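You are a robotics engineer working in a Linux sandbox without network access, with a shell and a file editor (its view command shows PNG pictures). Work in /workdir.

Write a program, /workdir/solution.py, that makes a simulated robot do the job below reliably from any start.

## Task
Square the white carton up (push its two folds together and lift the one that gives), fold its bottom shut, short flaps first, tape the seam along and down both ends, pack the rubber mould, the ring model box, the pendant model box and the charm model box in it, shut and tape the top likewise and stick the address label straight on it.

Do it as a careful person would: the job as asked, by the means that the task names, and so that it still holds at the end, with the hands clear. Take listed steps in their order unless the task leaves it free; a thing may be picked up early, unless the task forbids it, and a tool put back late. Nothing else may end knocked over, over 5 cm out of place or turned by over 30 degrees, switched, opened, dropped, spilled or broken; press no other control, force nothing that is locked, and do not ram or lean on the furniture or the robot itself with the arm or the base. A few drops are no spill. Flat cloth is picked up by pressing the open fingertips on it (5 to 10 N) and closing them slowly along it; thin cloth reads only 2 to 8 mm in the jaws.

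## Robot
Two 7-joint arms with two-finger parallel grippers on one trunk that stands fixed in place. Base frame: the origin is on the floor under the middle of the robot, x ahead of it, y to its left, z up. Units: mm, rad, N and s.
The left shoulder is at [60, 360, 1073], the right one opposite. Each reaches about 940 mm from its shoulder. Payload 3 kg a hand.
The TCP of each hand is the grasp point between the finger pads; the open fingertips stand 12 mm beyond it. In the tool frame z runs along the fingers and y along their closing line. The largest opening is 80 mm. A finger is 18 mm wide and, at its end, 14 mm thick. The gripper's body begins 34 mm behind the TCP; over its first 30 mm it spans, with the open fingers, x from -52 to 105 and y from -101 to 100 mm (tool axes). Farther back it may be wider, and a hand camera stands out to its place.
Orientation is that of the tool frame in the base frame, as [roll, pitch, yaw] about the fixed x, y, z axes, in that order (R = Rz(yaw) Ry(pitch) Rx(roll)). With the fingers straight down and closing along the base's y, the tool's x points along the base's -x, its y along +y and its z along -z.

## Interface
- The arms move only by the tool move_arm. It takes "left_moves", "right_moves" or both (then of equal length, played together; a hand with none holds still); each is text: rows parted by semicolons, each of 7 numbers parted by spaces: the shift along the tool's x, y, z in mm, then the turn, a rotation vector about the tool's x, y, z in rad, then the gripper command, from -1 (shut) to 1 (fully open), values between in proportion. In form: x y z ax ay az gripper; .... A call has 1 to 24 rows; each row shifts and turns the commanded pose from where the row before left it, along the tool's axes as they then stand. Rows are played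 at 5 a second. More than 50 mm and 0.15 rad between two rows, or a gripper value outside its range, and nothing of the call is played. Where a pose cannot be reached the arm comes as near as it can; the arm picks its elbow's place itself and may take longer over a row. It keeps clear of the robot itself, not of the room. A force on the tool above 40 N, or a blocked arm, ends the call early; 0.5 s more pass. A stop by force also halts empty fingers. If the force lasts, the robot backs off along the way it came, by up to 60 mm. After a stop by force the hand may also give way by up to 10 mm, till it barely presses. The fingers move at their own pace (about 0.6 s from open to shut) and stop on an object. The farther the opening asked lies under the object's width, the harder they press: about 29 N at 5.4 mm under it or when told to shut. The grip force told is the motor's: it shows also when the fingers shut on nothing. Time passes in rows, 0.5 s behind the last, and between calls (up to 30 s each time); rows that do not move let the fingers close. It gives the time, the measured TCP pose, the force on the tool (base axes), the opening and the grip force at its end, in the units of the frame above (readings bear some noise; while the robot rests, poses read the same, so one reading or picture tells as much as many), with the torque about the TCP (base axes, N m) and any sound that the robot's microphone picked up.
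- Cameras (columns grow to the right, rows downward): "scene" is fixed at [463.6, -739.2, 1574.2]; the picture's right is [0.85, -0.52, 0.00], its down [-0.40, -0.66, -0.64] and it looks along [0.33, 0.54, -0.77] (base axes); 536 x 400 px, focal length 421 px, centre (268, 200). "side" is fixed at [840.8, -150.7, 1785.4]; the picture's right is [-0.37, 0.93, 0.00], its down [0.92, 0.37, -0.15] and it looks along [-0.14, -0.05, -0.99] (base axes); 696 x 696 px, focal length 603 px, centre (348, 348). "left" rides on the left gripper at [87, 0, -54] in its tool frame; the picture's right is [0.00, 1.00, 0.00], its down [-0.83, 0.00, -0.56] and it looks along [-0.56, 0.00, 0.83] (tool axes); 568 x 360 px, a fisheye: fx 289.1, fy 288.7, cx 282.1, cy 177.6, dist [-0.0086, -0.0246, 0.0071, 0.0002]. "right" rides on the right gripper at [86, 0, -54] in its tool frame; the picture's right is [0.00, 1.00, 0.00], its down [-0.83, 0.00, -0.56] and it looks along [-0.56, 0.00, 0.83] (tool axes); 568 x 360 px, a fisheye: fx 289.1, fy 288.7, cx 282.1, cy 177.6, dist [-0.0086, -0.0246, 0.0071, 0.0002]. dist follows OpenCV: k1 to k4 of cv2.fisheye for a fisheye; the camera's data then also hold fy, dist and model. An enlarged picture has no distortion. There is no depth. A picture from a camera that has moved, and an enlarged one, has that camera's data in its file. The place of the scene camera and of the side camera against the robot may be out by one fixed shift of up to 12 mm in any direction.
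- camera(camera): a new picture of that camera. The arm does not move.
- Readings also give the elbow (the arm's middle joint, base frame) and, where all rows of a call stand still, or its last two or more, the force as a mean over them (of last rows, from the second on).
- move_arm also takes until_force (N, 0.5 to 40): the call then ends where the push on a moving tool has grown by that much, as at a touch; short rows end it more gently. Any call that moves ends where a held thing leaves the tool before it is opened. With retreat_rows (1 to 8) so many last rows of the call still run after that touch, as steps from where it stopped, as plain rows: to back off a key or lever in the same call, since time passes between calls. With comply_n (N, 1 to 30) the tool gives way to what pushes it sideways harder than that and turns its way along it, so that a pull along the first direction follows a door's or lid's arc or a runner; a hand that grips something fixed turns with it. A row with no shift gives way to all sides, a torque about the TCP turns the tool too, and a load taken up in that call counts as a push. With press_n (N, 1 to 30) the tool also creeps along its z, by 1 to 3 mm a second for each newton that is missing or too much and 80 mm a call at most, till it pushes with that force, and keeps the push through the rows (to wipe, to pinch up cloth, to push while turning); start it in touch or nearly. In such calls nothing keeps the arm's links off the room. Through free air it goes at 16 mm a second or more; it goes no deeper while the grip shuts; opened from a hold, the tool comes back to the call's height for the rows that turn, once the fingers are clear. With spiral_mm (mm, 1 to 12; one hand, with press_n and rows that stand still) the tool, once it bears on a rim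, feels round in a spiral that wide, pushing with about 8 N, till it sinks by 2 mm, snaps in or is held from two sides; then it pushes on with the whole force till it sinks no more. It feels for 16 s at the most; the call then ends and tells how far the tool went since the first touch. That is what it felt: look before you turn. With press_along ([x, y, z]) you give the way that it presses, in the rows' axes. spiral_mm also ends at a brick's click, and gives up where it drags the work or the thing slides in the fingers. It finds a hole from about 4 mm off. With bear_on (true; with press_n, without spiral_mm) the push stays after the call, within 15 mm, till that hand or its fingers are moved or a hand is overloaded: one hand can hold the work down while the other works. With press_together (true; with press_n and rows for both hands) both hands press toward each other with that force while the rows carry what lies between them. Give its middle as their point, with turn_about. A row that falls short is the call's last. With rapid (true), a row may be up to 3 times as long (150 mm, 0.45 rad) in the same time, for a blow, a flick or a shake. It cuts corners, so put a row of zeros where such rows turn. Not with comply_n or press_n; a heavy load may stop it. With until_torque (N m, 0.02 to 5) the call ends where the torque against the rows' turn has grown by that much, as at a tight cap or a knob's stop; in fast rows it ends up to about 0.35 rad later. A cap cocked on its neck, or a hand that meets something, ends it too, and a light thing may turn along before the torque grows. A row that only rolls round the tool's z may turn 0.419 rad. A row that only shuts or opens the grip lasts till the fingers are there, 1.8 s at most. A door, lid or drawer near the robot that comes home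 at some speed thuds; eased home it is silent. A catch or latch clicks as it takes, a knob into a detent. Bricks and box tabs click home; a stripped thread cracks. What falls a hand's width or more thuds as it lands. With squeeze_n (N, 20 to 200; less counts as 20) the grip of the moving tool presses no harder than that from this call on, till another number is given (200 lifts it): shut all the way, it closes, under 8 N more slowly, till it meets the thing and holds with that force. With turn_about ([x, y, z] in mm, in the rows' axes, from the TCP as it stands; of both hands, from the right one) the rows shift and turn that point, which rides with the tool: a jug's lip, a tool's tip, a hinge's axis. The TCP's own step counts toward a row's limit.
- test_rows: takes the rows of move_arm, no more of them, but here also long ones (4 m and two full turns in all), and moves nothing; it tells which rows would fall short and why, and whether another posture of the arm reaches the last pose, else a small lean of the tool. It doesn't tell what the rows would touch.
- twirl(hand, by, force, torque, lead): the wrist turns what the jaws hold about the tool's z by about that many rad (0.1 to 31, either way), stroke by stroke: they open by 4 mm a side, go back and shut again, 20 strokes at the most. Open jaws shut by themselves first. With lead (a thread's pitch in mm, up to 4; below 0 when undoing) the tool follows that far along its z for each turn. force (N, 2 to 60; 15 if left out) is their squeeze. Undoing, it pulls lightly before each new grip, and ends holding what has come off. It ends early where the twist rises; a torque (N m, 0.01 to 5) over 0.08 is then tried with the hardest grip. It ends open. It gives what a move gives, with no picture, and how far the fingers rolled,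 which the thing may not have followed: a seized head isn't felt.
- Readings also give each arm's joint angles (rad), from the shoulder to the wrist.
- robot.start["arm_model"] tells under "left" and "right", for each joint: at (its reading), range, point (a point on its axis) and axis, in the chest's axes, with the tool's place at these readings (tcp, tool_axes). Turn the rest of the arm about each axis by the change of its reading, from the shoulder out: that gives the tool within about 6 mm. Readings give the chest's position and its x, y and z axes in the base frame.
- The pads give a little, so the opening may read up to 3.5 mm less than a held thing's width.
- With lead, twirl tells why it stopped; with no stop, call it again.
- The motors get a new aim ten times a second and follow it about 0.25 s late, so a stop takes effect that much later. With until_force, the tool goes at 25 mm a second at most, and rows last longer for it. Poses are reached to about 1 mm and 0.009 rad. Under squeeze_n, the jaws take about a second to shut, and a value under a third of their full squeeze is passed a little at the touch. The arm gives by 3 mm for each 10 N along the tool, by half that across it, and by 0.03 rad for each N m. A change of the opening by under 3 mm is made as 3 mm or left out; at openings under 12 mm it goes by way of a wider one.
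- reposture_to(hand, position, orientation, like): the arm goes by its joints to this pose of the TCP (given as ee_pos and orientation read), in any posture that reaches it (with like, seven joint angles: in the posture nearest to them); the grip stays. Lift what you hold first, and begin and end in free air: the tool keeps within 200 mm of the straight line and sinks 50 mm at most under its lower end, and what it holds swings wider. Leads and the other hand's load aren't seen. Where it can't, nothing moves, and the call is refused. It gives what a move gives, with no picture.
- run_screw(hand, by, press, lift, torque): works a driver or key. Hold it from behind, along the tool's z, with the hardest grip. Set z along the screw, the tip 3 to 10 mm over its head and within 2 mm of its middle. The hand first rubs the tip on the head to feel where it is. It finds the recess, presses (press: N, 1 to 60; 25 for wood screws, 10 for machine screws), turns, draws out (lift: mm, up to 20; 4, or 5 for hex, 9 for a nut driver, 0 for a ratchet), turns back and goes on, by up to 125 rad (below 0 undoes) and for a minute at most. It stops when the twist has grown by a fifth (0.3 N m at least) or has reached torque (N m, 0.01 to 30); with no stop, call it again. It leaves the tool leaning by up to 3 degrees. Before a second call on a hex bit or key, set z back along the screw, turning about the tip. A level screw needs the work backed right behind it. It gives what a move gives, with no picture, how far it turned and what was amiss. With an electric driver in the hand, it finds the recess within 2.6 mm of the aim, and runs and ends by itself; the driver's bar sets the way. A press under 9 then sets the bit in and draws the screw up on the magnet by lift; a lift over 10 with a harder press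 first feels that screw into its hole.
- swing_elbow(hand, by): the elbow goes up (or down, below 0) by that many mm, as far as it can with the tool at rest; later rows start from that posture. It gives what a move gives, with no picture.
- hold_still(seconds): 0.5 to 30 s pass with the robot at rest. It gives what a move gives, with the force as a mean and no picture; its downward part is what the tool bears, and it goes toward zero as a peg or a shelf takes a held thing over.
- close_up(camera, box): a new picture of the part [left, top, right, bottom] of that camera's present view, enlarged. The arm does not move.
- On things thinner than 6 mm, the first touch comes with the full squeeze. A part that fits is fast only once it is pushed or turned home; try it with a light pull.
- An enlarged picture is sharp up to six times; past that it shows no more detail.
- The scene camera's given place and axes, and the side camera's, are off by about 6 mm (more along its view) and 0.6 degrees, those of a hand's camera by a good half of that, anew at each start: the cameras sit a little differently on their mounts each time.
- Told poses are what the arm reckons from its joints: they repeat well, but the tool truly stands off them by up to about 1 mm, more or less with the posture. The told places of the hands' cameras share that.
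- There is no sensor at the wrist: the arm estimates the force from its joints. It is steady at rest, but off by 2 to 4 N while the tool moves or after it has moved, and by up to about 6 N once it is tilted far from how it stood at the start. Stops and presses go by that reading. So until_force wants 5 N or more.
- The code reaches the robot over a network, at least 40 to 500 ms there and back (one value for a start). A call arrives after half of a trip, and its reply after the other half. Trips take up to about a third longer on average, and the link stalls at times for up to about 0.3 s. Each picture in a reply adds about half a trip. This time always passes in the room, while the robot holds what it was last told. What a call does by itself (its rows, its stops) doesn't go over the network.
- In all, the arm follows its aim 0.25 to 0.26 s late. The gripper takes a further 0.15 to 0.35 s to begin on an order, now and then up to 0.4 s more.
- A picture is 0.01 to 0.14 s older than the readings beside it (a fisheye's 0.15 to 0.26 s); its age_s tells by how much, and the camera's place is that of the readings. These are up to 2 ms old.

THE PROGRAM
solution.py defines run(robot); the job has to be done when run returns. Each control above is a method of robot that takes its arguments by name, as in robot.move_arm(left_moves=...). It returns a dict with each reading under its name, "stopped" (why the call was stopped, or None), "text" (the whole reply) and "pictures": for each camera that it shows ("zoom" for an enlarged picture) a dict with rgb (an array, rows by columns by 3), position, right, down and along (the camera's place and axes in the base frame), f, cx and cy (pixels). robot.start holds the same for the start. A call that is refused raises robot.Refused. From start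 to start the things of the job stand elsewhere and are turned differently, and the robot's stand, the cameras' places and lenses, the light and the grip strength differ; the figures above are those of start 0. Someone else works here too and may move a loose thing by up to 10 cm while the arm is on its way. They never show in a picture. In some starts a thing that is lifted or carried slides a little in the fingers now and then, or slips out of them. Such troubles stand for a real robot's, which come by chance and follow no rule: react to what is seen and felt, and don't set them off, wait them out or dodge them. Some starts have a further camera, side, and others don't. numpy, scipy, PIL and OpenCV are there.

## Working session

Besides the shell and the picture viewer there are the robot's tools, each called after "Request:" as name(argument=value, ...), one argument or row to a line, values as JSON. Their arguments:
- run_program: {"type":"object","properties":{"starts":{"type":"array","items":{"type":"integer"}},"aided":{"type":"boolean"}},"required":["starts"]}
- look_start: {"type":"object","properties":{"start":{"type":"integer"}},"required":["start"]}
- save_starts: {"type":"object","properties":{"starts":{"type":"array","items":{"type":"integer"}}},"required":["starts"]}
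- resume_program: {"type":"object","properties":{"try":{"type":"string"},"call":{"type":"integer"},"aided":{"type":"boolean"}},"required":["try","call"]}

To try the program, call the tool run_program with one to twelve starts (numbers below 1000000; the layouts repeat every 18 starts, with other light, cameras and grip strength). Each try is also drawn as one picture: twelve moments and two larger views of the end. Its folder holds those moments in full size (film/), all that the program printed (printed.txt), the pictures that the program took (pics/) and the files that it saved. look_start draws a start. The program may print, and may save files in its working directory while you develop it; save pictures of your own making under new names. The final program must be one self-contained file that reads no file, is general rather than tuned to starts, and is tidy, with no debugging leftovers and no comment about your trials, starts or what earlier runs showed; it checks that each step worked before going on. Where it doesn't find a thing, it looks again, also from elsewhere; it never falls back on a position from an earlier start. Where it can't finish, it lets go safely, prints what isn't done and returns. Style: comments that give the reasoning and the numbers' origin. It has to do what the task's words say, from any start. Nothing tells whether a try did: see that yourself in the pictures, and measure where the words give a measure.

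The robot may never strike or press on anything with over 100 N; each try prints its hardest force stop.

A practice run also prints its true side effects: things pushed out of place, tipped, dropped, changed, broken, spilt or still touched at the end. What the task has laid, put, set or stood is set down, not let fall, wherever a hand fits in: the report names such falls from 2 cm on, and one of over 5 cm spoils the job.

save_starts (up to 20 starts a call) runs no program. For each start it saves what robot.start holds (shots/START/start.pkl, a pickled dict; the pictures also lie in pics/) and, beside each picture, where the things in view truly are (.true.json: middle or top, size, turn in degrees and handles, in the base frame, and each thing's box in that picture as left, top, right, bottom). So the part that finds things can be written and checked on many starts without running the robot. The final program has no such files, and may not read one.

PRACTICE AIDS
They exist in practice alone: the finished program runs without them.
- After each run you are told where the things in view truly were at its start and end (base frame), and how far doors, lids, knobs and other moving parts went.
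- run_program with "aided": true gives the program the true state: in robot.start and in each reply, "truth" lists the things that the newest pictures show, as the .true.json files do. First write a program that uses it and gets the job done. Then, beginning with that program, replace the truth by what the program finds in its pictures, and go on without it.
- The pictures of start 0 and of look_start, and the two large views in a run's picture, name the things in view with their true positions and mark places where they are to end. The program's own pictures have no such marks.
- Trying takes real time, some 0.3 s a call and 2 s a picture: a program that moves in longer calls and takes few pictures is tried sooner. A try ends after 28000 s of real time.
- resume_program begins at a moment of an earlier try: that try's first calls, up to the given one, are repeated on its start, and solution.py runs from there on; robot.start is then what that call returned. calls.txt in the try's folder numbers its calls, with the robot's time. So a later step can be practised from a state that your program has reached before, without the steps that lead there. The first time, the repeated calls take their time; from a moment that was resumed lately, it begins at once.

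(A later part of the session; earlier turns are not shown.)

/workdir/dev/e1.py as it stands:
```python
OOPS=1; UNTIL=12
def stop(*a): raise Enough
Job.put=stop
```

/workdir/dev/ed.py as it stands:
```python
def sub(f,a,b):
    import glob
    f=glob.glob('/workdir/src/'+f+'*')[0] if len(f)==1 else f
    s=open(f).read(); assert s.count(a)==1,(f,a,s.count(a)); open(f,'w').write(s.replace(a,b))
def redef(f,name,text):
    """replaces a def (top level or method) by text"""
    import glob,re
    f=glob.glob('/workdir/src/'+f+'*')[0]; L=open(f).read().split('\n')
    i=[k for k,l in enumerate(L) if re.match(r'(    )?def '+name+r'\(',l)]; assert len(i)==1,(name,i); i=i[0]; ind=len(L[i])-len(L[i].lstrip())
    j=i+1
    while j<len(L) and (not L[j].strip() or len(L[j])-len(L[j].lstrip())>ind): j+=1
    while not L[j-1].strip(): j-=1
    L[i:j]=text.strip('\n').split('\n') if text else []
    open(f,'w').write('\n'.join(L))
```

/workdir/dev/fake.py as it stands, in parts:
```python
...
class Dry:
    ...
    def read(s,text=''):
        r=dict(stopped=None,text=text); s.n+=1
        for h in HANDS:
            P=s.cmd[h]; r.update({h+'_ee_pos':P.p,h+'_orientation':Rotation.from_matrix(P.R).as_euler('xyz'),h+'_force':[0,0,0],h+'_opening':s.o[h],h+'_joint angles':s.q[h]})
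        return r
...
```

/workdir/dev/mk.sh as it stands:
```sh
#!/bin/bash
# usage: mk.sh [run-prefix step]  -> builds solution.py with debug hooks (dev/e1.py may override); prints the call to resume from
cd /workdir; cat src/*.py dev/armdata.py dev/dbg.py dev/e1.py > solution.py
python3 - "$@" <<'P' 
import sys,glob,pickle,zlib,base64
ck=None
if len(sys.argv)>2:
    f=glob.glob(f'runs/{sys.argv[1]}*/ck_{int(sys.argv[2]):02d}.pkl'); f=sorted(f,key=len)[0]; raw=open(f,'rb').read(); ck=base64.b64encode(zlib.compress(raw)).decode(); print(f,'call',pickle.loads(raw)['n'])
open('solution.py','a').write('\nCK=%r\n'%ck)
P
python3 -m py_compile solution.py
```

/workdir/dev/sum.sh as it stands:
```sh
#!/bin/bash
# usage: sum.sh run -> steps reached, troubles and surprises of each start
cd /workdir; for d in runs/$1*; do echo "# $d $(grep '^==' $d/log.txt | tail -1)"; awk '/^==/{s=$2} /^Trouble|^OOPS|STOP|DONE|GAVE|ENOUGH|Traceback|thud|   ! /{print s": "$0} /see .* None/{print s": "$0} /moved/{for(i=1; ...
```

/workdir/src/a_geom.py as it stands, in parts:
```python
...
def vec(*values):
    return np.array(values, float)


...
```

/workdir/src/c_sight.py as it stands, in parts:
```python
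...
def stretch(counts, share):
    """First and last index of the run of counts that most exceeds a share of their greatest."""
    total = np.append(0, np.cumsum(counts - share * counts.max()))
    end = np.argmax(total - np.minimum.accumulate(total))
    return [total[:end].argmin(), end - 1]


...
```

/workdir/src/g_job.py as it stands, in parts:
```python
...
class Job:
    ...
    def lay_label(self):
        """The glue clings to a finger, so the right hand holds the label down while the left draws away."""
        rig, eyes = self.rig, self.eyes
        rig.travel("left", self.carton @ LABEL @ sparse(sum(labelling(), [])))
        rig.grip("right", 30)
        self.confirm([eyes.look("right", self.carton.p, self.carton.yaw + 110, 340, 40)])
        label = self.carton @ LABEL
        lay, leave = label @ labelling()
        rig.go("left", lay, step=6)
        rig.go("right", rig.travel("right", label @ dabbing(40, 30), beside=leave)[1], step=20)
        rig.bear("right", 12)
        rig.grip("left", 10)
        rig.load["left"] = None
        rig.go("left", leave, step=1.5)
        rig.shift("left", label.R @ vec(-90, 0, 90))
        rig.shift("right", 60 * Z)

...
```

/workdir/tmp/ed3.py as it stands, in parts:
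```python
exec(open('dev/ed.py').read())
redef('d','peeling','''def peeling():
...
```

```bash
cd /workdir && cat > tmp/e.py <<'E'
exec(open('dev/ed.py').read())
sub('g','label.R @ vec(-90, 0, 90)','label.R @ vec(-45, 0, 45)')
E
python3 tmp/e.py; echo "OOPS=4" > dev/e1.py; dev/mk.sh
```

```text
(no output)
```

Request:
run_program(
  starts=[41,42,47,49,52,61,62,72],
  aided=true,
)

```text
start 41: the program ran to its end; ended at 1334 s after 704 calls; force stops 0; side effects: none; picture: runs/102_start41/film.png
truly, at the start (base frame, mm): white carton middle [637.0, -156.0, 742.0], turned -125.0 degrees; rubber mould middle [487.0, -33.0, 750.0], turned -2.0 degrees; white carton inside top [603.0, -132.0, 818.0], turned -125.0 degrees; ring model box middle [596.0, 45.0, 758.0], turned -110.0 degrees; pendant model box middle [641.0, 177.0, 755.0], turned 110.0 degrees; charm model box middle [561.0, 283.0, 755.0], turned 29.0 degrees; address label middle [780.0, 72.0, 815.0], turned -82.0 degrees; white carton back bottom flap middle [481.0, -230.0, 751.0], turned to 0.0 degrees (shut 90.0, open 0.0); white carton back wall middle [552.0, -280.0, 751.0], turned to 178.0 degrees (shut 90.0, open 0.0); white carton right bottom flap middle [467.0, -257.0, 744.0], turned to -0.0 degrees (shut 90.0, open 0.0); white carton right wall middle [535.0, -305.0, 744.0], turned to 2.0 degrees (shut 90.0, open 0.0); white carton front bottom flap middle [566.0, -107.0, 742.0], turned to 0.0 degrees (shut 90.0, open 0.0); white carton left bottom flap middle [587.0, -85.0, 748.0], turned to 0.0 degrees (shut 90.0, open 0.0); white carton left wall middle [654.0, -132.0, 748.0], turned to 2.0 degrees (shut 90.0, open 0.0); white carton back top flap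 middle [623.0, -329.0, 751.0], turned to 0.0 degrees (shut 90.0, open 0.0); white carton right top flap middle [602.0, -351.0, 744.0], turned to -0.0 degrees (shut 90.0, open 0.0)
truly, at the end (base frame, mm): white carton middle [547.0, -120.0, 790.0], turned 168.0 degrees; rubber mould middle [569.0, -4.0, 754.0], turned 167.0 degrees; white carton inside top [563.0, -45.0, 748.0], turned 168.0 degrees; ring model box middle [499.0, -209.0, 758.0], turned -68.0 degrees; pendant model box middle [641.0, 177.0, 755.0], turned 110.0 degrees; charm model box middle [561.0, 283.0, 755.0], turned 29.0 degrees; address label middle [780.0, 72.0, 815.0], turned -82.0 degrees; label feeder middle [806.0, 75.0, 777.0], turned -82.0 degrees; covering rubber slab middle [675.0, 600.0, 745.0], turned -90.0 degrees; white carton back wall middle [576.0, 31.0, 790.0], turned to 91.3 degrees (shut 90.0, open 0.0); covering rubber slab middle [780.0, 600.0, 745.0], turned -90.0 degrees; white carton back top flap middle [576.0, 31.0, 876.0], turned to -0.1 degrees (shut 90.0, open 0.0); white carton back bottom flap middle [568.0, -7.0, 742.0], turned to 90.2 degrees (shut 90.0, open 0.0); pocketed rubber slab middle [675.0, 680.0, 745.0], turned -90.0 degrees; white carton left bottom flap middle [629.0, -59.0, 746.0], turned to 89.9 degrees (shut 90.0, open 0.0); white carton left wall middle [666.0, -66.0, 790.0], turned to 88.7 degrees (shut 90.0, open 0.0)
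truly, parts that move: white carton back bottom flap turns from 90 (shut) to 0 (open) degrees: 0 at the start, -15.3 to 90.3 on the way, 90.2 at the end; white carton back wall turns from 90 (shut) to 0 (open) degrees: 178 at the start, 80.8 to 178 on the way, 91.3 at the end; white carton right bottom flap turns from 90 (shut) to 0 (open) degrees: -0 at the start, -0 to 107.8 on the way, 89.9 at the end; white carton right wall turns from 90 (shut) to 0 (open) degrees: 2 at the start, 2 to 99.2 on the way, 88.7 at the end; white carton front bottom flap turns from 90 (shut) to 0 (open) degrees: 0 at the start, -16.3 to 90.3 on the way, 90.2 at the end; white carton left bottom flap turns from 90 (shut) to 0 (open) degrees: 0 at the start, 0 to 109.4 on the way, 89.9 at the end; white carton left wall turns from 90 (shut) to 0 (open) degrees: 2 at the start, 2 to 99.2 on the way, 88.7 at the end; white carton back top flap turns from 90 (shut) to 0 (open) degrees: 0 at the start, -0.2 to 9.2 on the way, -0.1 at the end

start 42: the program ran to its end; ended at 1703 s after 940 calls; force stops 0; side effects: none; picture: runs/102_start42/film.png
truly, at the start (base frame, mm): white carton middle [596.0, -206.0, 742.0], turned -80.0 degrees; rubber mould middle [567.0, 229.0, 750.0], turned -8.0 degrees; white carton inside top [554.0, -213.0, 818.0], turned -80.0 degrees; ring model box middle [508.0, 1.0, 758.0], turned -163.0 degrees; pendant model box middle [663.0, 181.0, 755.0], turned -7.0 degrees; charm model box middle [595.0, 5.0, 755.0], turned -22.0 degrees; address label middle [731.0, 45.0, 815.0], turned -99.0 degrees; white carton left bottom flap middle [509.0, -190.0, 748.0], turned to 0.0 degrees (shut 90.0, open 0.0); white carton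 front bottom flap middle [510.0, -220.0, 742.0], turned to 0.0 degrees (shut 90.0, open 0.0); white carton back bottom flap middle [535.0, -368.0, 751.0], turned to 0.0 degrees (shut 90.0, open 0.0); white carton left wall middle [591.0, -176.0, 748.0], turned to 2.0 degrees (shut 90.0, open 0.0); white carton right bottom flap middle [544.0, -397.0, 744.0], turned to -0.0 degrees (shut 90.0, open 0.0); white carton back wall middle [620.0, -353.0, 751.0], turned to 178.0 degrees (shut 90.0, open 0.0); label feeder middle [757.0, 41.0, 777.0], turned -99.0 degrees; white carton right wall middle [625.0, -383.0, 744.0], turned to 2.0 degrees (shut 90.0, open 0.0); white carton left top flap middle [672.0, -162.0, 748.0], turned to 0.0 degrees (shut 90.0, open 0.0)
truly, at the end (base frame, mm): white carton middle [595.0, -256.0, 790.0], turned 169.0 degrees; rubber mould middle [618.0, -141.0, 754.0], turned -11.0 degrees; white carton inside top [611.0, -181.0, 748.0], turned 169.0 degrees; ring model box middle [597.0, -222.0, 762.0], turned -101.0 degrees; pendant model box middle [615.0, -145.0, 779.0], turned 79.0 degrees; charm model box middle [599.0, -225.0, 795.0], turned 169.0 degrees; address label middle [625.0, -152.0, 840.0], turned -102.0 degrees
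truly, parts that move: white carton left bottom flap turns from 90 (shut) to 0 (open) degrees: 0 at the start, 0 to 107.8 on the way, 89.7 at the end; white carton front bottom flap turns from 90 (shut) to 0 (open) degrees: 0 at the start, -1.5 to 90.3 on the way, 90 at the end; white carton back bottom flap turns from 90 (shut) to 0 (open) degrees: 0 at the start, -1.5 to 90.3 on the way, 90 at the end; white carton left wall turns from 90 (shut) to 0 (open) degrees: 2 at the start, 2 to 98.9 on the way, 88.9 at the end; white carton right bottom flap turns from 90 (shut) to 0 (open) degrees: -0 at the start, -0 to 107.2 on the way, 89.7 at the end; white carton back wall turns from 90 (shut) to 0 (open) degrees: 178 at the start, 81.1 to 178 on the way, 91.1 at the end; white carton right wall turns from 90 (shut) to 0 (open) degrees: 2 at the start, 2 to 98.9 on the way, 88.9 at the end; white carton left top flap turns from 90 (shut) to 0 (open) degrees: 0 at the start, 0 to 106.5 on the way, 89.9 at the end

start 47: the program ran to its end; ended at 1705 s after 952 calls; force stops 0; side effects: none; picture: runs/102_start47/film.png
truly, at the start (base frame, mm): white carton middle [552.0, -180.0, 742.0], turned -96.0 degrees; rubber mould middle [607.0, -11.0, 750.0], turned 109.0 degrees; white carton inside top [510.0, -176.0, 818.0], turned -96.0 degrees; ring model box middle [544.0, 78.0, 758.0], turned -142.0 degrees; pendant model box middle [510.0, 238.0, 755.0], turned -22.0 degrees; charm model box middle [652.0, 116.0, 755.0], turned -1.0 degrees; address label middle [777.0, 49.0, 815.0], turned -83.0 degrees; white carton back wall middle [536.0, -329.0, 751.0], turned to 178.0 degrees (shut 90.0, open 0.0); white carton left wall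 middle [555.0, -150.0, 748.0], turned to 2.0 degrees (shut 90.0, open 0.0); white carton left bottom flap middle [473.0, -142.0, 748.0], turned to 0.0 degrees (shut 90.0, open 0.0); white carton front bottom flap middle [466.0, -171.0, 742.0], turned to 0.0 degrees (shut 90.0, open 0.0); white carton back bottom flap middle [450.0, -320.0, 751.0], turned to 0.0 degrees (shut 90.0, open 0.0); white carton left top flap middle [637.0, -159.0, 748.0], turned to 0.0 degrees (shut 90.0, open 0.0); white carton front top flap middle [638.0, -189.0, 742.0], turned to 0.0 degrees (shut 90.0, open 0.0); white carton back top flap middle [622.0, -338.0, 751.0], turned to 0.0 degrees (shut 90.0, open 0.0); white carton right wall middle [533.0, -359.0, 744.0], turned to 2.0 degrees (shut 90.0, open 0.0)
truly, at the end (base frame, mm): white carton middle [594.0, -251.0, 790.0], turned 156.0 degrees; rubber mould middle [642.0, -143.0, 754.0], turned 156.0 degrees; white carton inside top [625.0, -181.0, 748.0], turned 156.0 degrees; ring model box middle [605.0, -221.0, 762.0], turned 66.0 degrees; pendant model box middle [639.0, -147.0, 779.0], turned -114.0 degrees; charm model box middle [609.0, -216.0, 795.0], turned -113.0 degrees; address label middle [638.0, -149.0, 840.0], turned -114.0 degrees
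truly, parts that move: white carton back wall turns from 90 (shut) to 0 (open) degrees: 178 at the start, 79.9 to 178 on the way, 91 at the end; white carton left wall turns from 90 (shut) to 0 (open) degrees: 2 at the start, 2 to 100.1 on the way, 89 at the end; white carton left bottom flap turns from 90 (shut) to 0 (open) degrees: 0 at the start, 0 to 110.4 on the way, 89.7 at the end; white carton front bottom flap turns from 90 (shut) to 0 (open) degrees: 0 at the start, -1.6 to 90.3 on the way, 90 at the end; white carton back bottom flap turns from 90 (shut) to 0 (open) degrees: 0 at the start, -1.5 to 90.3 on the way, 90 at the end; white carton left top flap turns from 90 (shut) to 0 (open) degrees: 0 at the start, -0.5 to 107.6 on the way, 89.7 at the end; white carton front top flap turns from 90 (shut) to 0 (open) degrees: 0 at the start, -1.8 to 90.3 on the way, 89.9 at the end; white carton back top flap turns from 90 (shut) to 0 (open) degrees: 0 at the start, -1.5 to 90.3 on the way, 90 at the end

start 49: the program ran to its end; ended at 2403 s after 1107 calls; force stops 0; side effects: none; picture: runs/102_start49/film.png
truly, at the start (base frame, mm): white carton middle [541.0, -112.0, 742.0], turned -96.0 degrees; rubber mould middle [510.0, 80.0, 750.0], turned 19.0 degrees; white carton inside top [499.0, -107.0, 818.0], turned -96.0 degrees; ring model box middle [417.0, 75.0, 758.0], turned 2.0 degrees; pendant model box middle [506.0, 281.0, 755.0], turned 59.0 degrees; charm model box middle [623.0, 258.0, 755.0], turned -105.0 degrees; address label middle [719.0, 112.0, 815.0], turned -61.0 degrees; white carton back wall middle [526.0, -261.0, 751.0], turned to 178.0 degrees (shut 90.0, open 0.0); white carton back bottom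 flap middle [440.0, -252.0, 751.0], turned to 0.0 degrees (shut 90.0, open 0.0); white carton front bottom flap middle [455.0, -103.0, 742.0], turned to 0.0 degrees (shut 90.0, open 0.0); white carton left wall middle [544.0, -82.0, 748.0], turned to 2.0 degrees (shut 90.0, open 0.0); white carton left bottom flap middle [462.0, -73.0, 748.0], turned to 0.0 degrees (shut 90.0, open 0.0); white carton right wall middle [523.0, -291.0, 744.0], turned to 2.0 degrees (shut 90.0, open 0.0); white carton right bottom flap middle [441.0, -282.0, 744.0], turned to -0.0 degrees (shut 90.0, open 0.0); white carton back top flap middle [612.0, -270.0, 751.0], turned to 0.0 degrees (shut 90.0, open 0.0); white carton front top flap middle [627.0, -120.0, 742.0], turned to 0.0 degrees (shut 90.0, open 0.0)
truly, at the end (base frame, mm): white carton middle [499.0, -116.0, 790.0], turned 168.0 degrees; rubber mould middle [523.0, 1.0, 754.0], turned 168.0 degrees; white carton inside top [516.0, -41.0, 748.0], turned 168.0 degrees; ring model box middle [505.0, -84.0, 761.0], turned -101.0 degrees; pendant model box middle [521.0, -3.0, 779.0], turned -103.0 degrees; charm model box middle [505.0, -79.0, 794.0], turned -101.0 degrees; address label middle [719.0, 112.0, 815.0], turned -61.0 degrees; red tape gun middle [819.0, -592.0, 786.0], turned -20.0 degrees; carton leaflet middle [910.0, -157.0, 873.0], turned -90.0 degrees; towel middle [673.0, -985.0, 760.0], its own corners [[599.0, -887.0, 783.0], [593.0, -1054.0, 796.0], [761.0, -1080.0, 782.0], [767.0, -891.0, 747.0]], 38% lying open; washing tub middle [675.0, -985.0, 765.0], turned -90.0 degrees
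truly, parts that move: white carton back wall turns from 90 (shut) to 0 (open) degrees: 178 at the start, 83.1 to 178 on the way, 91.1 at the end; white carton back bottom flap turns from 90 (shut) to 0 (open) degrees: 0 at the start, -1.5 to 90.3 on the way, 90 at the end; white carton front bottom flap turns from 90 (shut) to 0 (open) degrees: 0 at the start, -1.4 to 90.3 on the way, 90 at the end; white carton left wall turns from 90 (shut) to 0 (open) degrees: 2 at the start, 2 to 96.9 on the way, 88.9 at the end; white carton left bottom flap turns from 90 (shut) to 0 (open) degrees: 0 at the start, 0 to 109.2 on the way, 89.7 at the end; white carton right wall turns from 90 (shut) to 0 (open) degrees: 2 at the start, 2 to 96.9 on the way, 88.9 at the end; white carton right bottom flap turns from 90 (shut) to 0 (open) degrees: -0 at the start, -0 to 106.2 on the way, 89.7 at the end; white carton back top flap turns from 90 (shut) to 0 (open) degrees: 0 at the start, -1.5 to 90.3 on the way, 90 at the end

start 52: the program ran to its end; ended at 1793 s after 899 calls; force stops 0; side effects: none; picture: runs/102_start52/film.png
truly, at the start (base frame, mm): white carton middle [653.0, -147.0, 742.0], turned -98.0 degrees; rubber mould middle [626.0, 67.0, 750.0], turned -31.0 degrees; white carton inside top [611.0, -141.0, 818.0], turned -98.0 degrees; ring model box middle [531.0, 50.0, 758.0], turned -2.0 degrees; pendant model box middle [579.0, 242.0, 755.0], turned 57.0 degrees; charm model box middle [487.0, 177.0, 755.0], turned 126.0 degrees; address label middle [744.0, 157.0, 815.0], turned -95.0 degrees; white carton back bottom flap middle [546.0, -284.0, 751.0], turned to 0.0 degrees (shut 90.0, open 0.0); white carton right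 bottom flap middle [546.0, -314.0, 744.0], turned to -0.0 degrees (shut 90.0, open 0.0); white carton back wall middle [632.0, -296.0, 751.0], turned to 178.0 degrees (shut 90.0, open 0.0); white carton right wall middle [628.0, -326.0, 744.0], turned to 2.0 degrees (shut 90.0, open 0.0); white carton front bottom flap middle [568.0, -135.0, 742.0], turned to 0.0 degrees (shut 90.0, open 0.0); label feeder middle [770.0, 155.0, 777.0], turned -95.0 degrees; white carton left bottom flap middle [576.0, -106.0, 748.0], turned to 0.0 degrees (shut 90.0, open 0.0); white carton left wall middle [657.0, -118.0, 748.0], turned to 2.0 degrees (shut 90.0, open 0.0); white carton back top flap middle [717.0, -308.0, 751.0], turned to 0.0 degrees (shut 90.0, open 0.0)
truly, at the end (base frame, mm): white carton middle [596.0, -180.0, 790.0], turned 145.0 degrees; rubber mould middle [661.0, -86.0, 754.0], turned 145.0 degrees; white carton inside top [640.0, -118.0, 748.0], turned 145.0 degrees; ring model box middle [613.0, -151.0, 762.0], turned 146.0 degrees; pendant model box middle [656.0, -88.0, 779.0], turned -126.0 degrees; charm model box middle [615.0, -146.0, 795.0], turned -125.0 degrees; address label middle [658.0, -89.0, 840.0], turned -125.0 degrees
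truly, parts that move: white carton back bottom flap turns from 90 (shut) to 0 (open) degrees: 0 at the start, -1.5 to 90.3 on the way, 89.9 at the end; white carton right bottom flap turns from 90 (shut) to 0 (open) degrees: -0 at the start, -0 to 108 on the way, 89.7 at the end; white carton back wall turns from 90 (shut) to 0 (open) degrees: 178 at the start, 80.9 to 178 on the way, 90.9 at the end; white carton right wall turns from 90 (shut) to 0 (open) degrees: 2 at the start, 2 to 99.1 on the way, 89.1 at the end; white carton front bottom flap turns from 90 (shut) to 0 (open) degrees: 0 at the start, -2 to 90.3 on the way, 89.9 at the end; white carton left bottom flap turns from 90 (shut) to 0 (open) degrees: 0 at the start, 0 to 107.4 on the way, 89.7 at the end; white carton left wall turns from 90 (shut) to 0 (open) degrees: 2 at the start, 2 to 99.1 on the way, 89.1 at the end; white carton back top flap turns from 90 (shut) to 0 (open) degrees: 0 at the start, -1.2 to 90.3 on the way, 90.1 at the end

start 61: the program ran to its end; ended at 1852 s after 959 calls; force stops 0; side effects: none; picture: runs/102_start61/film.png
truly, at the start (base frame, mm): white carton middle [744.0, -301.0, 742.0], turned -127.0 degrees; rubber mould middle [749.0, -81.0, 750.0], turned -107.0 degrees; white carton inside top [710.0, -275.0, 818.0], turned -127.0 degrees; ring model box middle [775.0, 106.0, 758.0], turned -19.0 degrees; pendant model box middle [630.0, -89.0, 755.0], turned 5.0 degrees; charm model box middle [788.0, 16.0, 755.0], turned 92.0 degrees; address label middle [896.0, -77.0, 815.0], turned -109.0 degrees; white carton right bottom flap middle [569.0, -394.0, 744.0], turned to -0.0 degrees (shut 90.0, open 0.0); white carton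 back bottom flap middle [584.0, -367.0, 751.0], turned to 0.0 degrees (shut 90.0, open 0.0); white carton back wall middle [653.0, -420.0, 751.0], turned to 178.0 degrees (shut 90.0, open 0.0); white carton back top flap middle [721.0, -472.0, 751.0], turned to 0.0 degrees (shut 90.0, open 0.0); white carton front bottom flap middle [675.0, -248.0, 742.0], turned to 0.0 degrees (shut 90.0, open 0.0); white carton left bottom flap middle [696.0, -227.0, 748.0], turned to 0.0 degrees (shut 90.0, open 0.0); white carton left wall middle [762.0, -277.0, 748.0], turned to 2.0 degrees (shut 90.0, open 0.0); white carton front top flap middle [812.0, -353.0, 742.0], turned to 0.0 degrees (shut 90.0, open 0.0); white carton left top flap middle [827.0, -327.0, 748.0], turned to 0.0 degrees (shut 90.0, open 0.0)
truly, at the end (base frame, mm): white carton middle [616.0, -292.0, 790.0], turned 132.0 degrees; rubber mould middle [702.0, -215.0, 754.0], turned 133.0 degrees; white carton inside top [672.0, -240.0, 748.0], turned 132.0 degrees; ring model box middle [638.0, -265.0, 762.0], turned -48.0 degrees; pendant model box middle [697.0, -215.0, 779.0], turned 43.0 degrees; charm model box middle [636.0, -269.0, 795.0], turned -48.0 degrees; address label middle [697.0, -214.0, 840.0], turned -139.0 degrees
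truly, parts that move: white carton right bottom flap turns from 90 (shut) to 0 (open) degrees: -0 at the start, -0 to 107.6 on the way, 89.7 at the end; white carton back bottom flap turns from 90 (shut) to 0 (open) degrees: 0 at the start, -1.5 to 90.3 on the way, 90 at the end; white carton back wall turns from 90 (shut) to 0 (open) degrees: 178 at the start, 79.6 to 178 on the way, 91.1 at the end; white carton back top flap turns from 90 (shut) to 0 (open) degrees: 0 at the start, -1 to 90.3 on the way, 90.2 at the end; white carton front bottom flap turns from 90 (shut) to 0 (open) degrees: 0 at the start, -1.7 to 90.3 on the way, 90 at the end; white carton left bottom flap turns from 90 (shut) to 0 (open) degrees: 0 at the start, 0 to 108.3 on the way, 89.7 at the end; white carton left wall turns from 90 (shut) to 0 (open) degrees: 2 at the start, 2 to 100.4 on the way, 88.9 at the end; white carton front top flap turns from 90 (shut) to 0 (open) degrees: 0 at the start, -1.6 to 90.3 on the way, 90.2 at the end

start 62: the program ran to its end; ended at 1852 s after 1086 calls; force stops 0; side effects: none; picture: runs/102_start62/film.png
truly, at the start (base frame, mm): white carton middle [574.0, -265.0, 742.0], turned -105.0 degrees; rubber mould middle [511.0, -21.0, 750.0], turned -22.0 degrees; white carton inside top [533.0, -254.0, 818.0], turned -105.0 degrees; ring model box middle [541.0, 145.0, 758.0], turned -176.0 degrees; pendant model box middle [446.0, 103.0, 755.0], turned -177.0 degrees; charm model box middle [692.0, 110.0, 755.0], turned 31.0 degrees; address label middle [702.0, -19.0, 815.0], turned -111.0 degrees; white carton front bottom flap middle [490.0, -242.0, 742.0], turned to 0.0 degrees (shut 90.0, open 0.0);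 white carton left wall middle [582.0, -236.0, 748.0], turned to 2.0 degrees (shut 90.0, open 0.0); white carton left bottom flap middle [502.0, -214.0, 748.0], turned to 0.0 degrees (shut 90.0, open 0.0); white carton back wall middle [535.0, -410.0, 751.0], turned to 178.0 degrees (shut 90.0, open 0.0); white carton back bottom flap middle [451.0, -387.0, 751.0], turned to 0.0 degrees (shut 90.0, open 0.0); white carton left top flap middle [661.0, -257.0, 748.0], turned to 0.0 degrees (shut 90.0, open 0.0); white carton front top flap middle [657.0, -287.0, 742.0], turned to 0.0 degrees (shut 90.0, open 0.0); white carton back top flap middle [618.0, -432.0, 751.0], turned to 0.0 degrees (shut 90.0, open 0.0); red tape gun middle [671.0, -568.0, 769.0], turned 10.0 degrees
truly, at the end (base frame, mm): white carton middle [605.0, -318.0, 790.0], turned 168.0 degrees; rubber mould middle [631.0, -203.0, 754.0], turned 168.0 degrees; white carton inside top [621.0, -243.0, 748.0], turned 168.0 degrees; ring model box middle [608.0, -286.0, 762.0], turned -12.0 degrees; pendant model box middle [626.0, -209.0, 779.0], turned -100.0 degrees; charm model box middle [610.0, -282.0, 795.0], turned 79.0 degrees; address label middle [627.0, -208.0, 840.0], turned -102.0 degrees
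truly, parts that move: white carton front bottom flap turns from 90 (shut) to 0 (open) degrees: 0 at the start, -16.9 to 90.3 on the way, 90 at the end; white carton left wall turns from 90 (shut) to 0 (open) degrees: 2 at the start, 2 to 98.9 on the way, 89 at the end; white carton left bottom flap turns from 90 (shut) to 0 (open) degrees: 0 at the start, 0 to 109.6 on the way, 89.7 at the end; white carton back wall turns from 90 (shut) to 0 (open) degrees: 178 at the start, 81.1 to 178 on the way, 91 at the end; white carton back bottom flap turns from 90 (shut) to 0 (open) degrees: 0 at the start, -17.2 to 90.3 on the way, 90 at the end; white carton left top flap turns from 90 (shut) to 0 (open) degrees: 0 at the start, 0 to 106.2 on the way, 89.8 at the end; white carton front top flap turns from 90 (shut) to 0 (open) degrees: 0 at the start, -16.1 to 90.3 on the way, 90.1 at the end; white carton back top flap turns from 90 (shut) to 0 (open) degrees: 0 at the start, -16.4 to 90.3 on the way, 90.1 at the end

start 72: the program ran to its end; ended at 1733 s after 950 calls; force stops 0; side effects: none; picture: runs/102_start72/film.png
truly, at the start (base frame, mm): white carton middle [691.0, -287.0, 742.0], turned -70.0 degrees; rubber mould middle [670.0, 6.0, 750.0], turned 47.0 degrees; white carton inside top [652.0, -302.0, 818.0], turned -70.0 degrees; ring model box middle [591.0, -114.0, 758.0], turned 56.0 degrees; pendant model box middle [572.0, 30.0, 755.0], turned -119.0 degrees; charm model box middle [727.0, 161.0, 755.0], turned -25.0 degrees; address label middle [805.0, -32.0, 815.0], turned -98.0 degrees; white carton left bottom flap middle [604.0, -287.0, 748.0], turned to 0.0 degrees (shut 90.0, open 0.0); white carton front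 bottom flap middle [610.0, -317.0, 742.0], turned to 0.0 degrees (shut 90.0, open 0.0); white carton left wall middle [681.0, -259.0, 748.0], turned to 2.0 degrees (shut 90.0, open 0.0); pocketed rubber slab middle [725.0, 580.0, 745.0], turned -90.0 degrees; white carton back bottom flap middle [662.0, -458.0, 751.0], turned to 0.0 degrees (shut 90.0, open 0.0); covering rubber slab middle [725.0, 500.0, 745.0], turned -90.0 degrees; pocketed rubber slab middle [725.0, 660.0, 745.0], turned -90.0 degrees; white carton left top flap middle [758.0, -230.0, 748.0], turned to 0.0 degrees (shut 90.0, open 0.0); white carton front top flap middle [772.0, -257.0, 742.0], turned to 0.0 degrees (shut 90.0, open 0.0)
truly, at the end (base frame, mm): white carton middle [596.0, -276.0, 790.0], turned 168.0 degrees; rubber mould middle [622.0, -164.0, 754.0], turned 167.0 degrees; white carton inside top [613.0, -201.0, 748.0], turned 168.0 degrees; ring model box middle [601.0, -244.0, 762.0], turned -102.0 degrees; pendant model box middle [617.0, -167.0, 779.0], turned 78.0 degrees; charm model box middle [602.0, -247.0, 795.0], turned 169.0 degrees; address label middle [618.0, -166.0, 840.0], turned -102.0 degrees
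truly, parts that move: white carton left bottom flap turns from 90 (shut) to 0 (open) degrees: 0 at the start, 0 to 108.6 on the way, 89.7 at the end; white carton front bottom flap turns from 90 (shut) to 0 (open) degrees: 0 at the start, -1.5 to 90.3 on the way, 90 at the end; white carton left wall turns from 90 (shut) to 0 (open) degrees: 2 at the start, 2 to 98.3 on the way, 88.9 at the end; white carton back bottom flap turns from 90 (shut) to 0 (open) degrees: 0 at the start, -1.5 to 90.3 on the way, 90 at the end; white carton left top flap turns from 90 (shut) to 0 (open) degrees: 0 at the start, -0.7 to 106.6 on the way, 89.9 at the end; white carton front top flap turns from 90 (shut) to 0 (open) degrees: 0 at the start, -1.5 to 90.3 on the way, 90.2 at the end; white carton back wall turns from 90 (shut) to 0 (open) degrees: 178 at the start, 81.7 to 178 on the way, 91.1 at the end; white carton back top flap turns from 90 (shut) to 0 (open) degrees: 0 at the start, -1.2 to 90.3 on the way, 90.2 at the end
```

```bash
cd /workdir && dev/sum.sh 102; for f in runs/102_*/log.txt; do grep -h -A1 "heard snap$" $f | grep -o "sw -[0-9]*" | tr '\n' ' '; echo -n "| "; done
```

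```text
# runs/102_start41 == 7 pack the ring model box #554 t=1061
7:   see ring #595 [500.9  94.8 739.6] -150.6 moved 97.1 3.9 q86/2 true [502.0, 94.0, 758.0] -151.0
7: Trouble: there is no room to grasp the ring model box
7: OOPS #595 Trouble <lambda>/pack/pick/hover/check
7:    STOP stopped in row 5 (left hand): the held thing left the tool; the commanded pose is now the measured one
7: Trouble: stopped in row 5 (left hand): the held thing left the tool; the commanded pose is now the measured one
7: OOPS #645 Trouble <lambda>/pack/aside/set_aside/pick/shift/go/move/move
7:   see ring #668 [692.  308.7 739.6] -112.5 moved 13.0 6.8 q86/1 true [691.0, 308.0, 758.0] -113.0
7:    heard thud
7:    STOP stopped (left hand): the held thing left the tool; the commanded pose is now the measured one
7: Trouble: stopped (left hand): the held thing left the tool; the commanded pose is now the measured one
7: OOPS #689 Trouble <lambda>/pack/aside/set_aside/put/travel/assume/hop/hop
7: Trouble: the left hand did not feel what it went for
7: OOPS #702 Trouble withdraw/put/touch
7: ENOUGH
# runs/102_start42 == 12 stick the label on #864 t=1586
12: DONE #940 t=1703
# runs/102_start47 == 12 stick the label on #880 t=1595
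8: Trouble: the hand does not get into the carton
8: OOPS #590 Trouble <lambda>/pack/check
12: DONE #952 t=1705
# runs/102_start49 == 11 tape the top #887 t=1889
4:   see carton #296 None  q45/35 sk88.3 [90. 90. 90. 90.] TRUE [ 644.2 -101.5  886. ] y-1.0 sk[88.2] Kb90 fb90 lb90 rb90 
4:   see carton #333 [ 697.8 -115.2  863.9] 1.5 moved 20.6 2.9 q94/1 sk88.5 [90. 90. 90. 90.] TRUE [ 698.  -115.5  864. ] y1.0 sk[88.1] Kb90 fb90 ft1 
4: Trouble: the tape does not run along the seam and down both ends
4: OOPS #333 Trouble <lambda>/tape/check_tape
11:   see carton #926 [505.8 -35.7 789.6] -15.0 moved 127.7 4.9 q93/35 sk92.1 [90. 90. 90. 90.] TRUE [505. -34. 790.] y165.0 sk[88.9] Kb90 Kt90 ft90 l
11:    ! right hand out of reach, approached as far as the arm can row 16 (row 16: joint 5 at its end (1 is at the shoulder); short by 8.0 mm and 0.03
11: Trouble: the right arm did not reach its pose
11: OOPS #931 Trouble <lambda>/tape/draw_tape/draw/go/move/move
11:    STOP stopped (right hand): the held thing left the tool; the commanded pose is now the measured one
11: Trouble: stopped (right hand): the held thing left the tool; the commanded pose is now the measured one
11: OOPS #987 Trouble <lambda>/tape/travel/assume/hop/hop
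11:   see gun #997 [ 638.6 -530.5  739.9] -20.0 moved 35.0 12.9 q80/2 
11:   see gun #1030 None  q57/5 
11: Trouble: the gun could not be picked up
# runs/102_start52 == 12 stick the label on #824 t=1664
12: DONE #899 t=1793
# runs/102_start61 == 12 stick the label on #880 t=1726
11:   see gun #837 [ 729.3 -685.9  740. ] 2.9 moved 5.2 8.5 q92/1 
12: DONE #959 t=1852
# runs/102_start62 == 12 stick the label on #975 t=1746
3:   see carton #237 [ 496.7 -174.1  863.8] -13.9 moved 18.8 1.4 q89/1 sk88.9 [88. 42. 87. -5.] TRUE [ 497. -170.  864.] y-12.0 sk[87.4] Kb43 Kt1 fb-7
7:   see ring #611 [534.6 104.5 739.8] -132.5 moved 68.2 178.5 q81/2 true [534.0, 103.0, 758.0] -133.0
12: DONE #1050 t=1852
# runs/102_start72 == 12 stick the label on #872 t=1618
1:   see carton #117 [581.3 -58.1 739.7] -94.0 moved 18.1 2.0 q95/1 
3:   see feeder #217 None  q23/5 
12: DONE #950 t=1733
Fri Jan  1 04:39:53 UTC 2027
sw -44 | sw -40 sw -45 | sw -40 sw -44 | sw -20 | sw -20 sw -20 | sw -40 sw -44 | sw -20 sw -20 | sw -20 sw -20 | 
```

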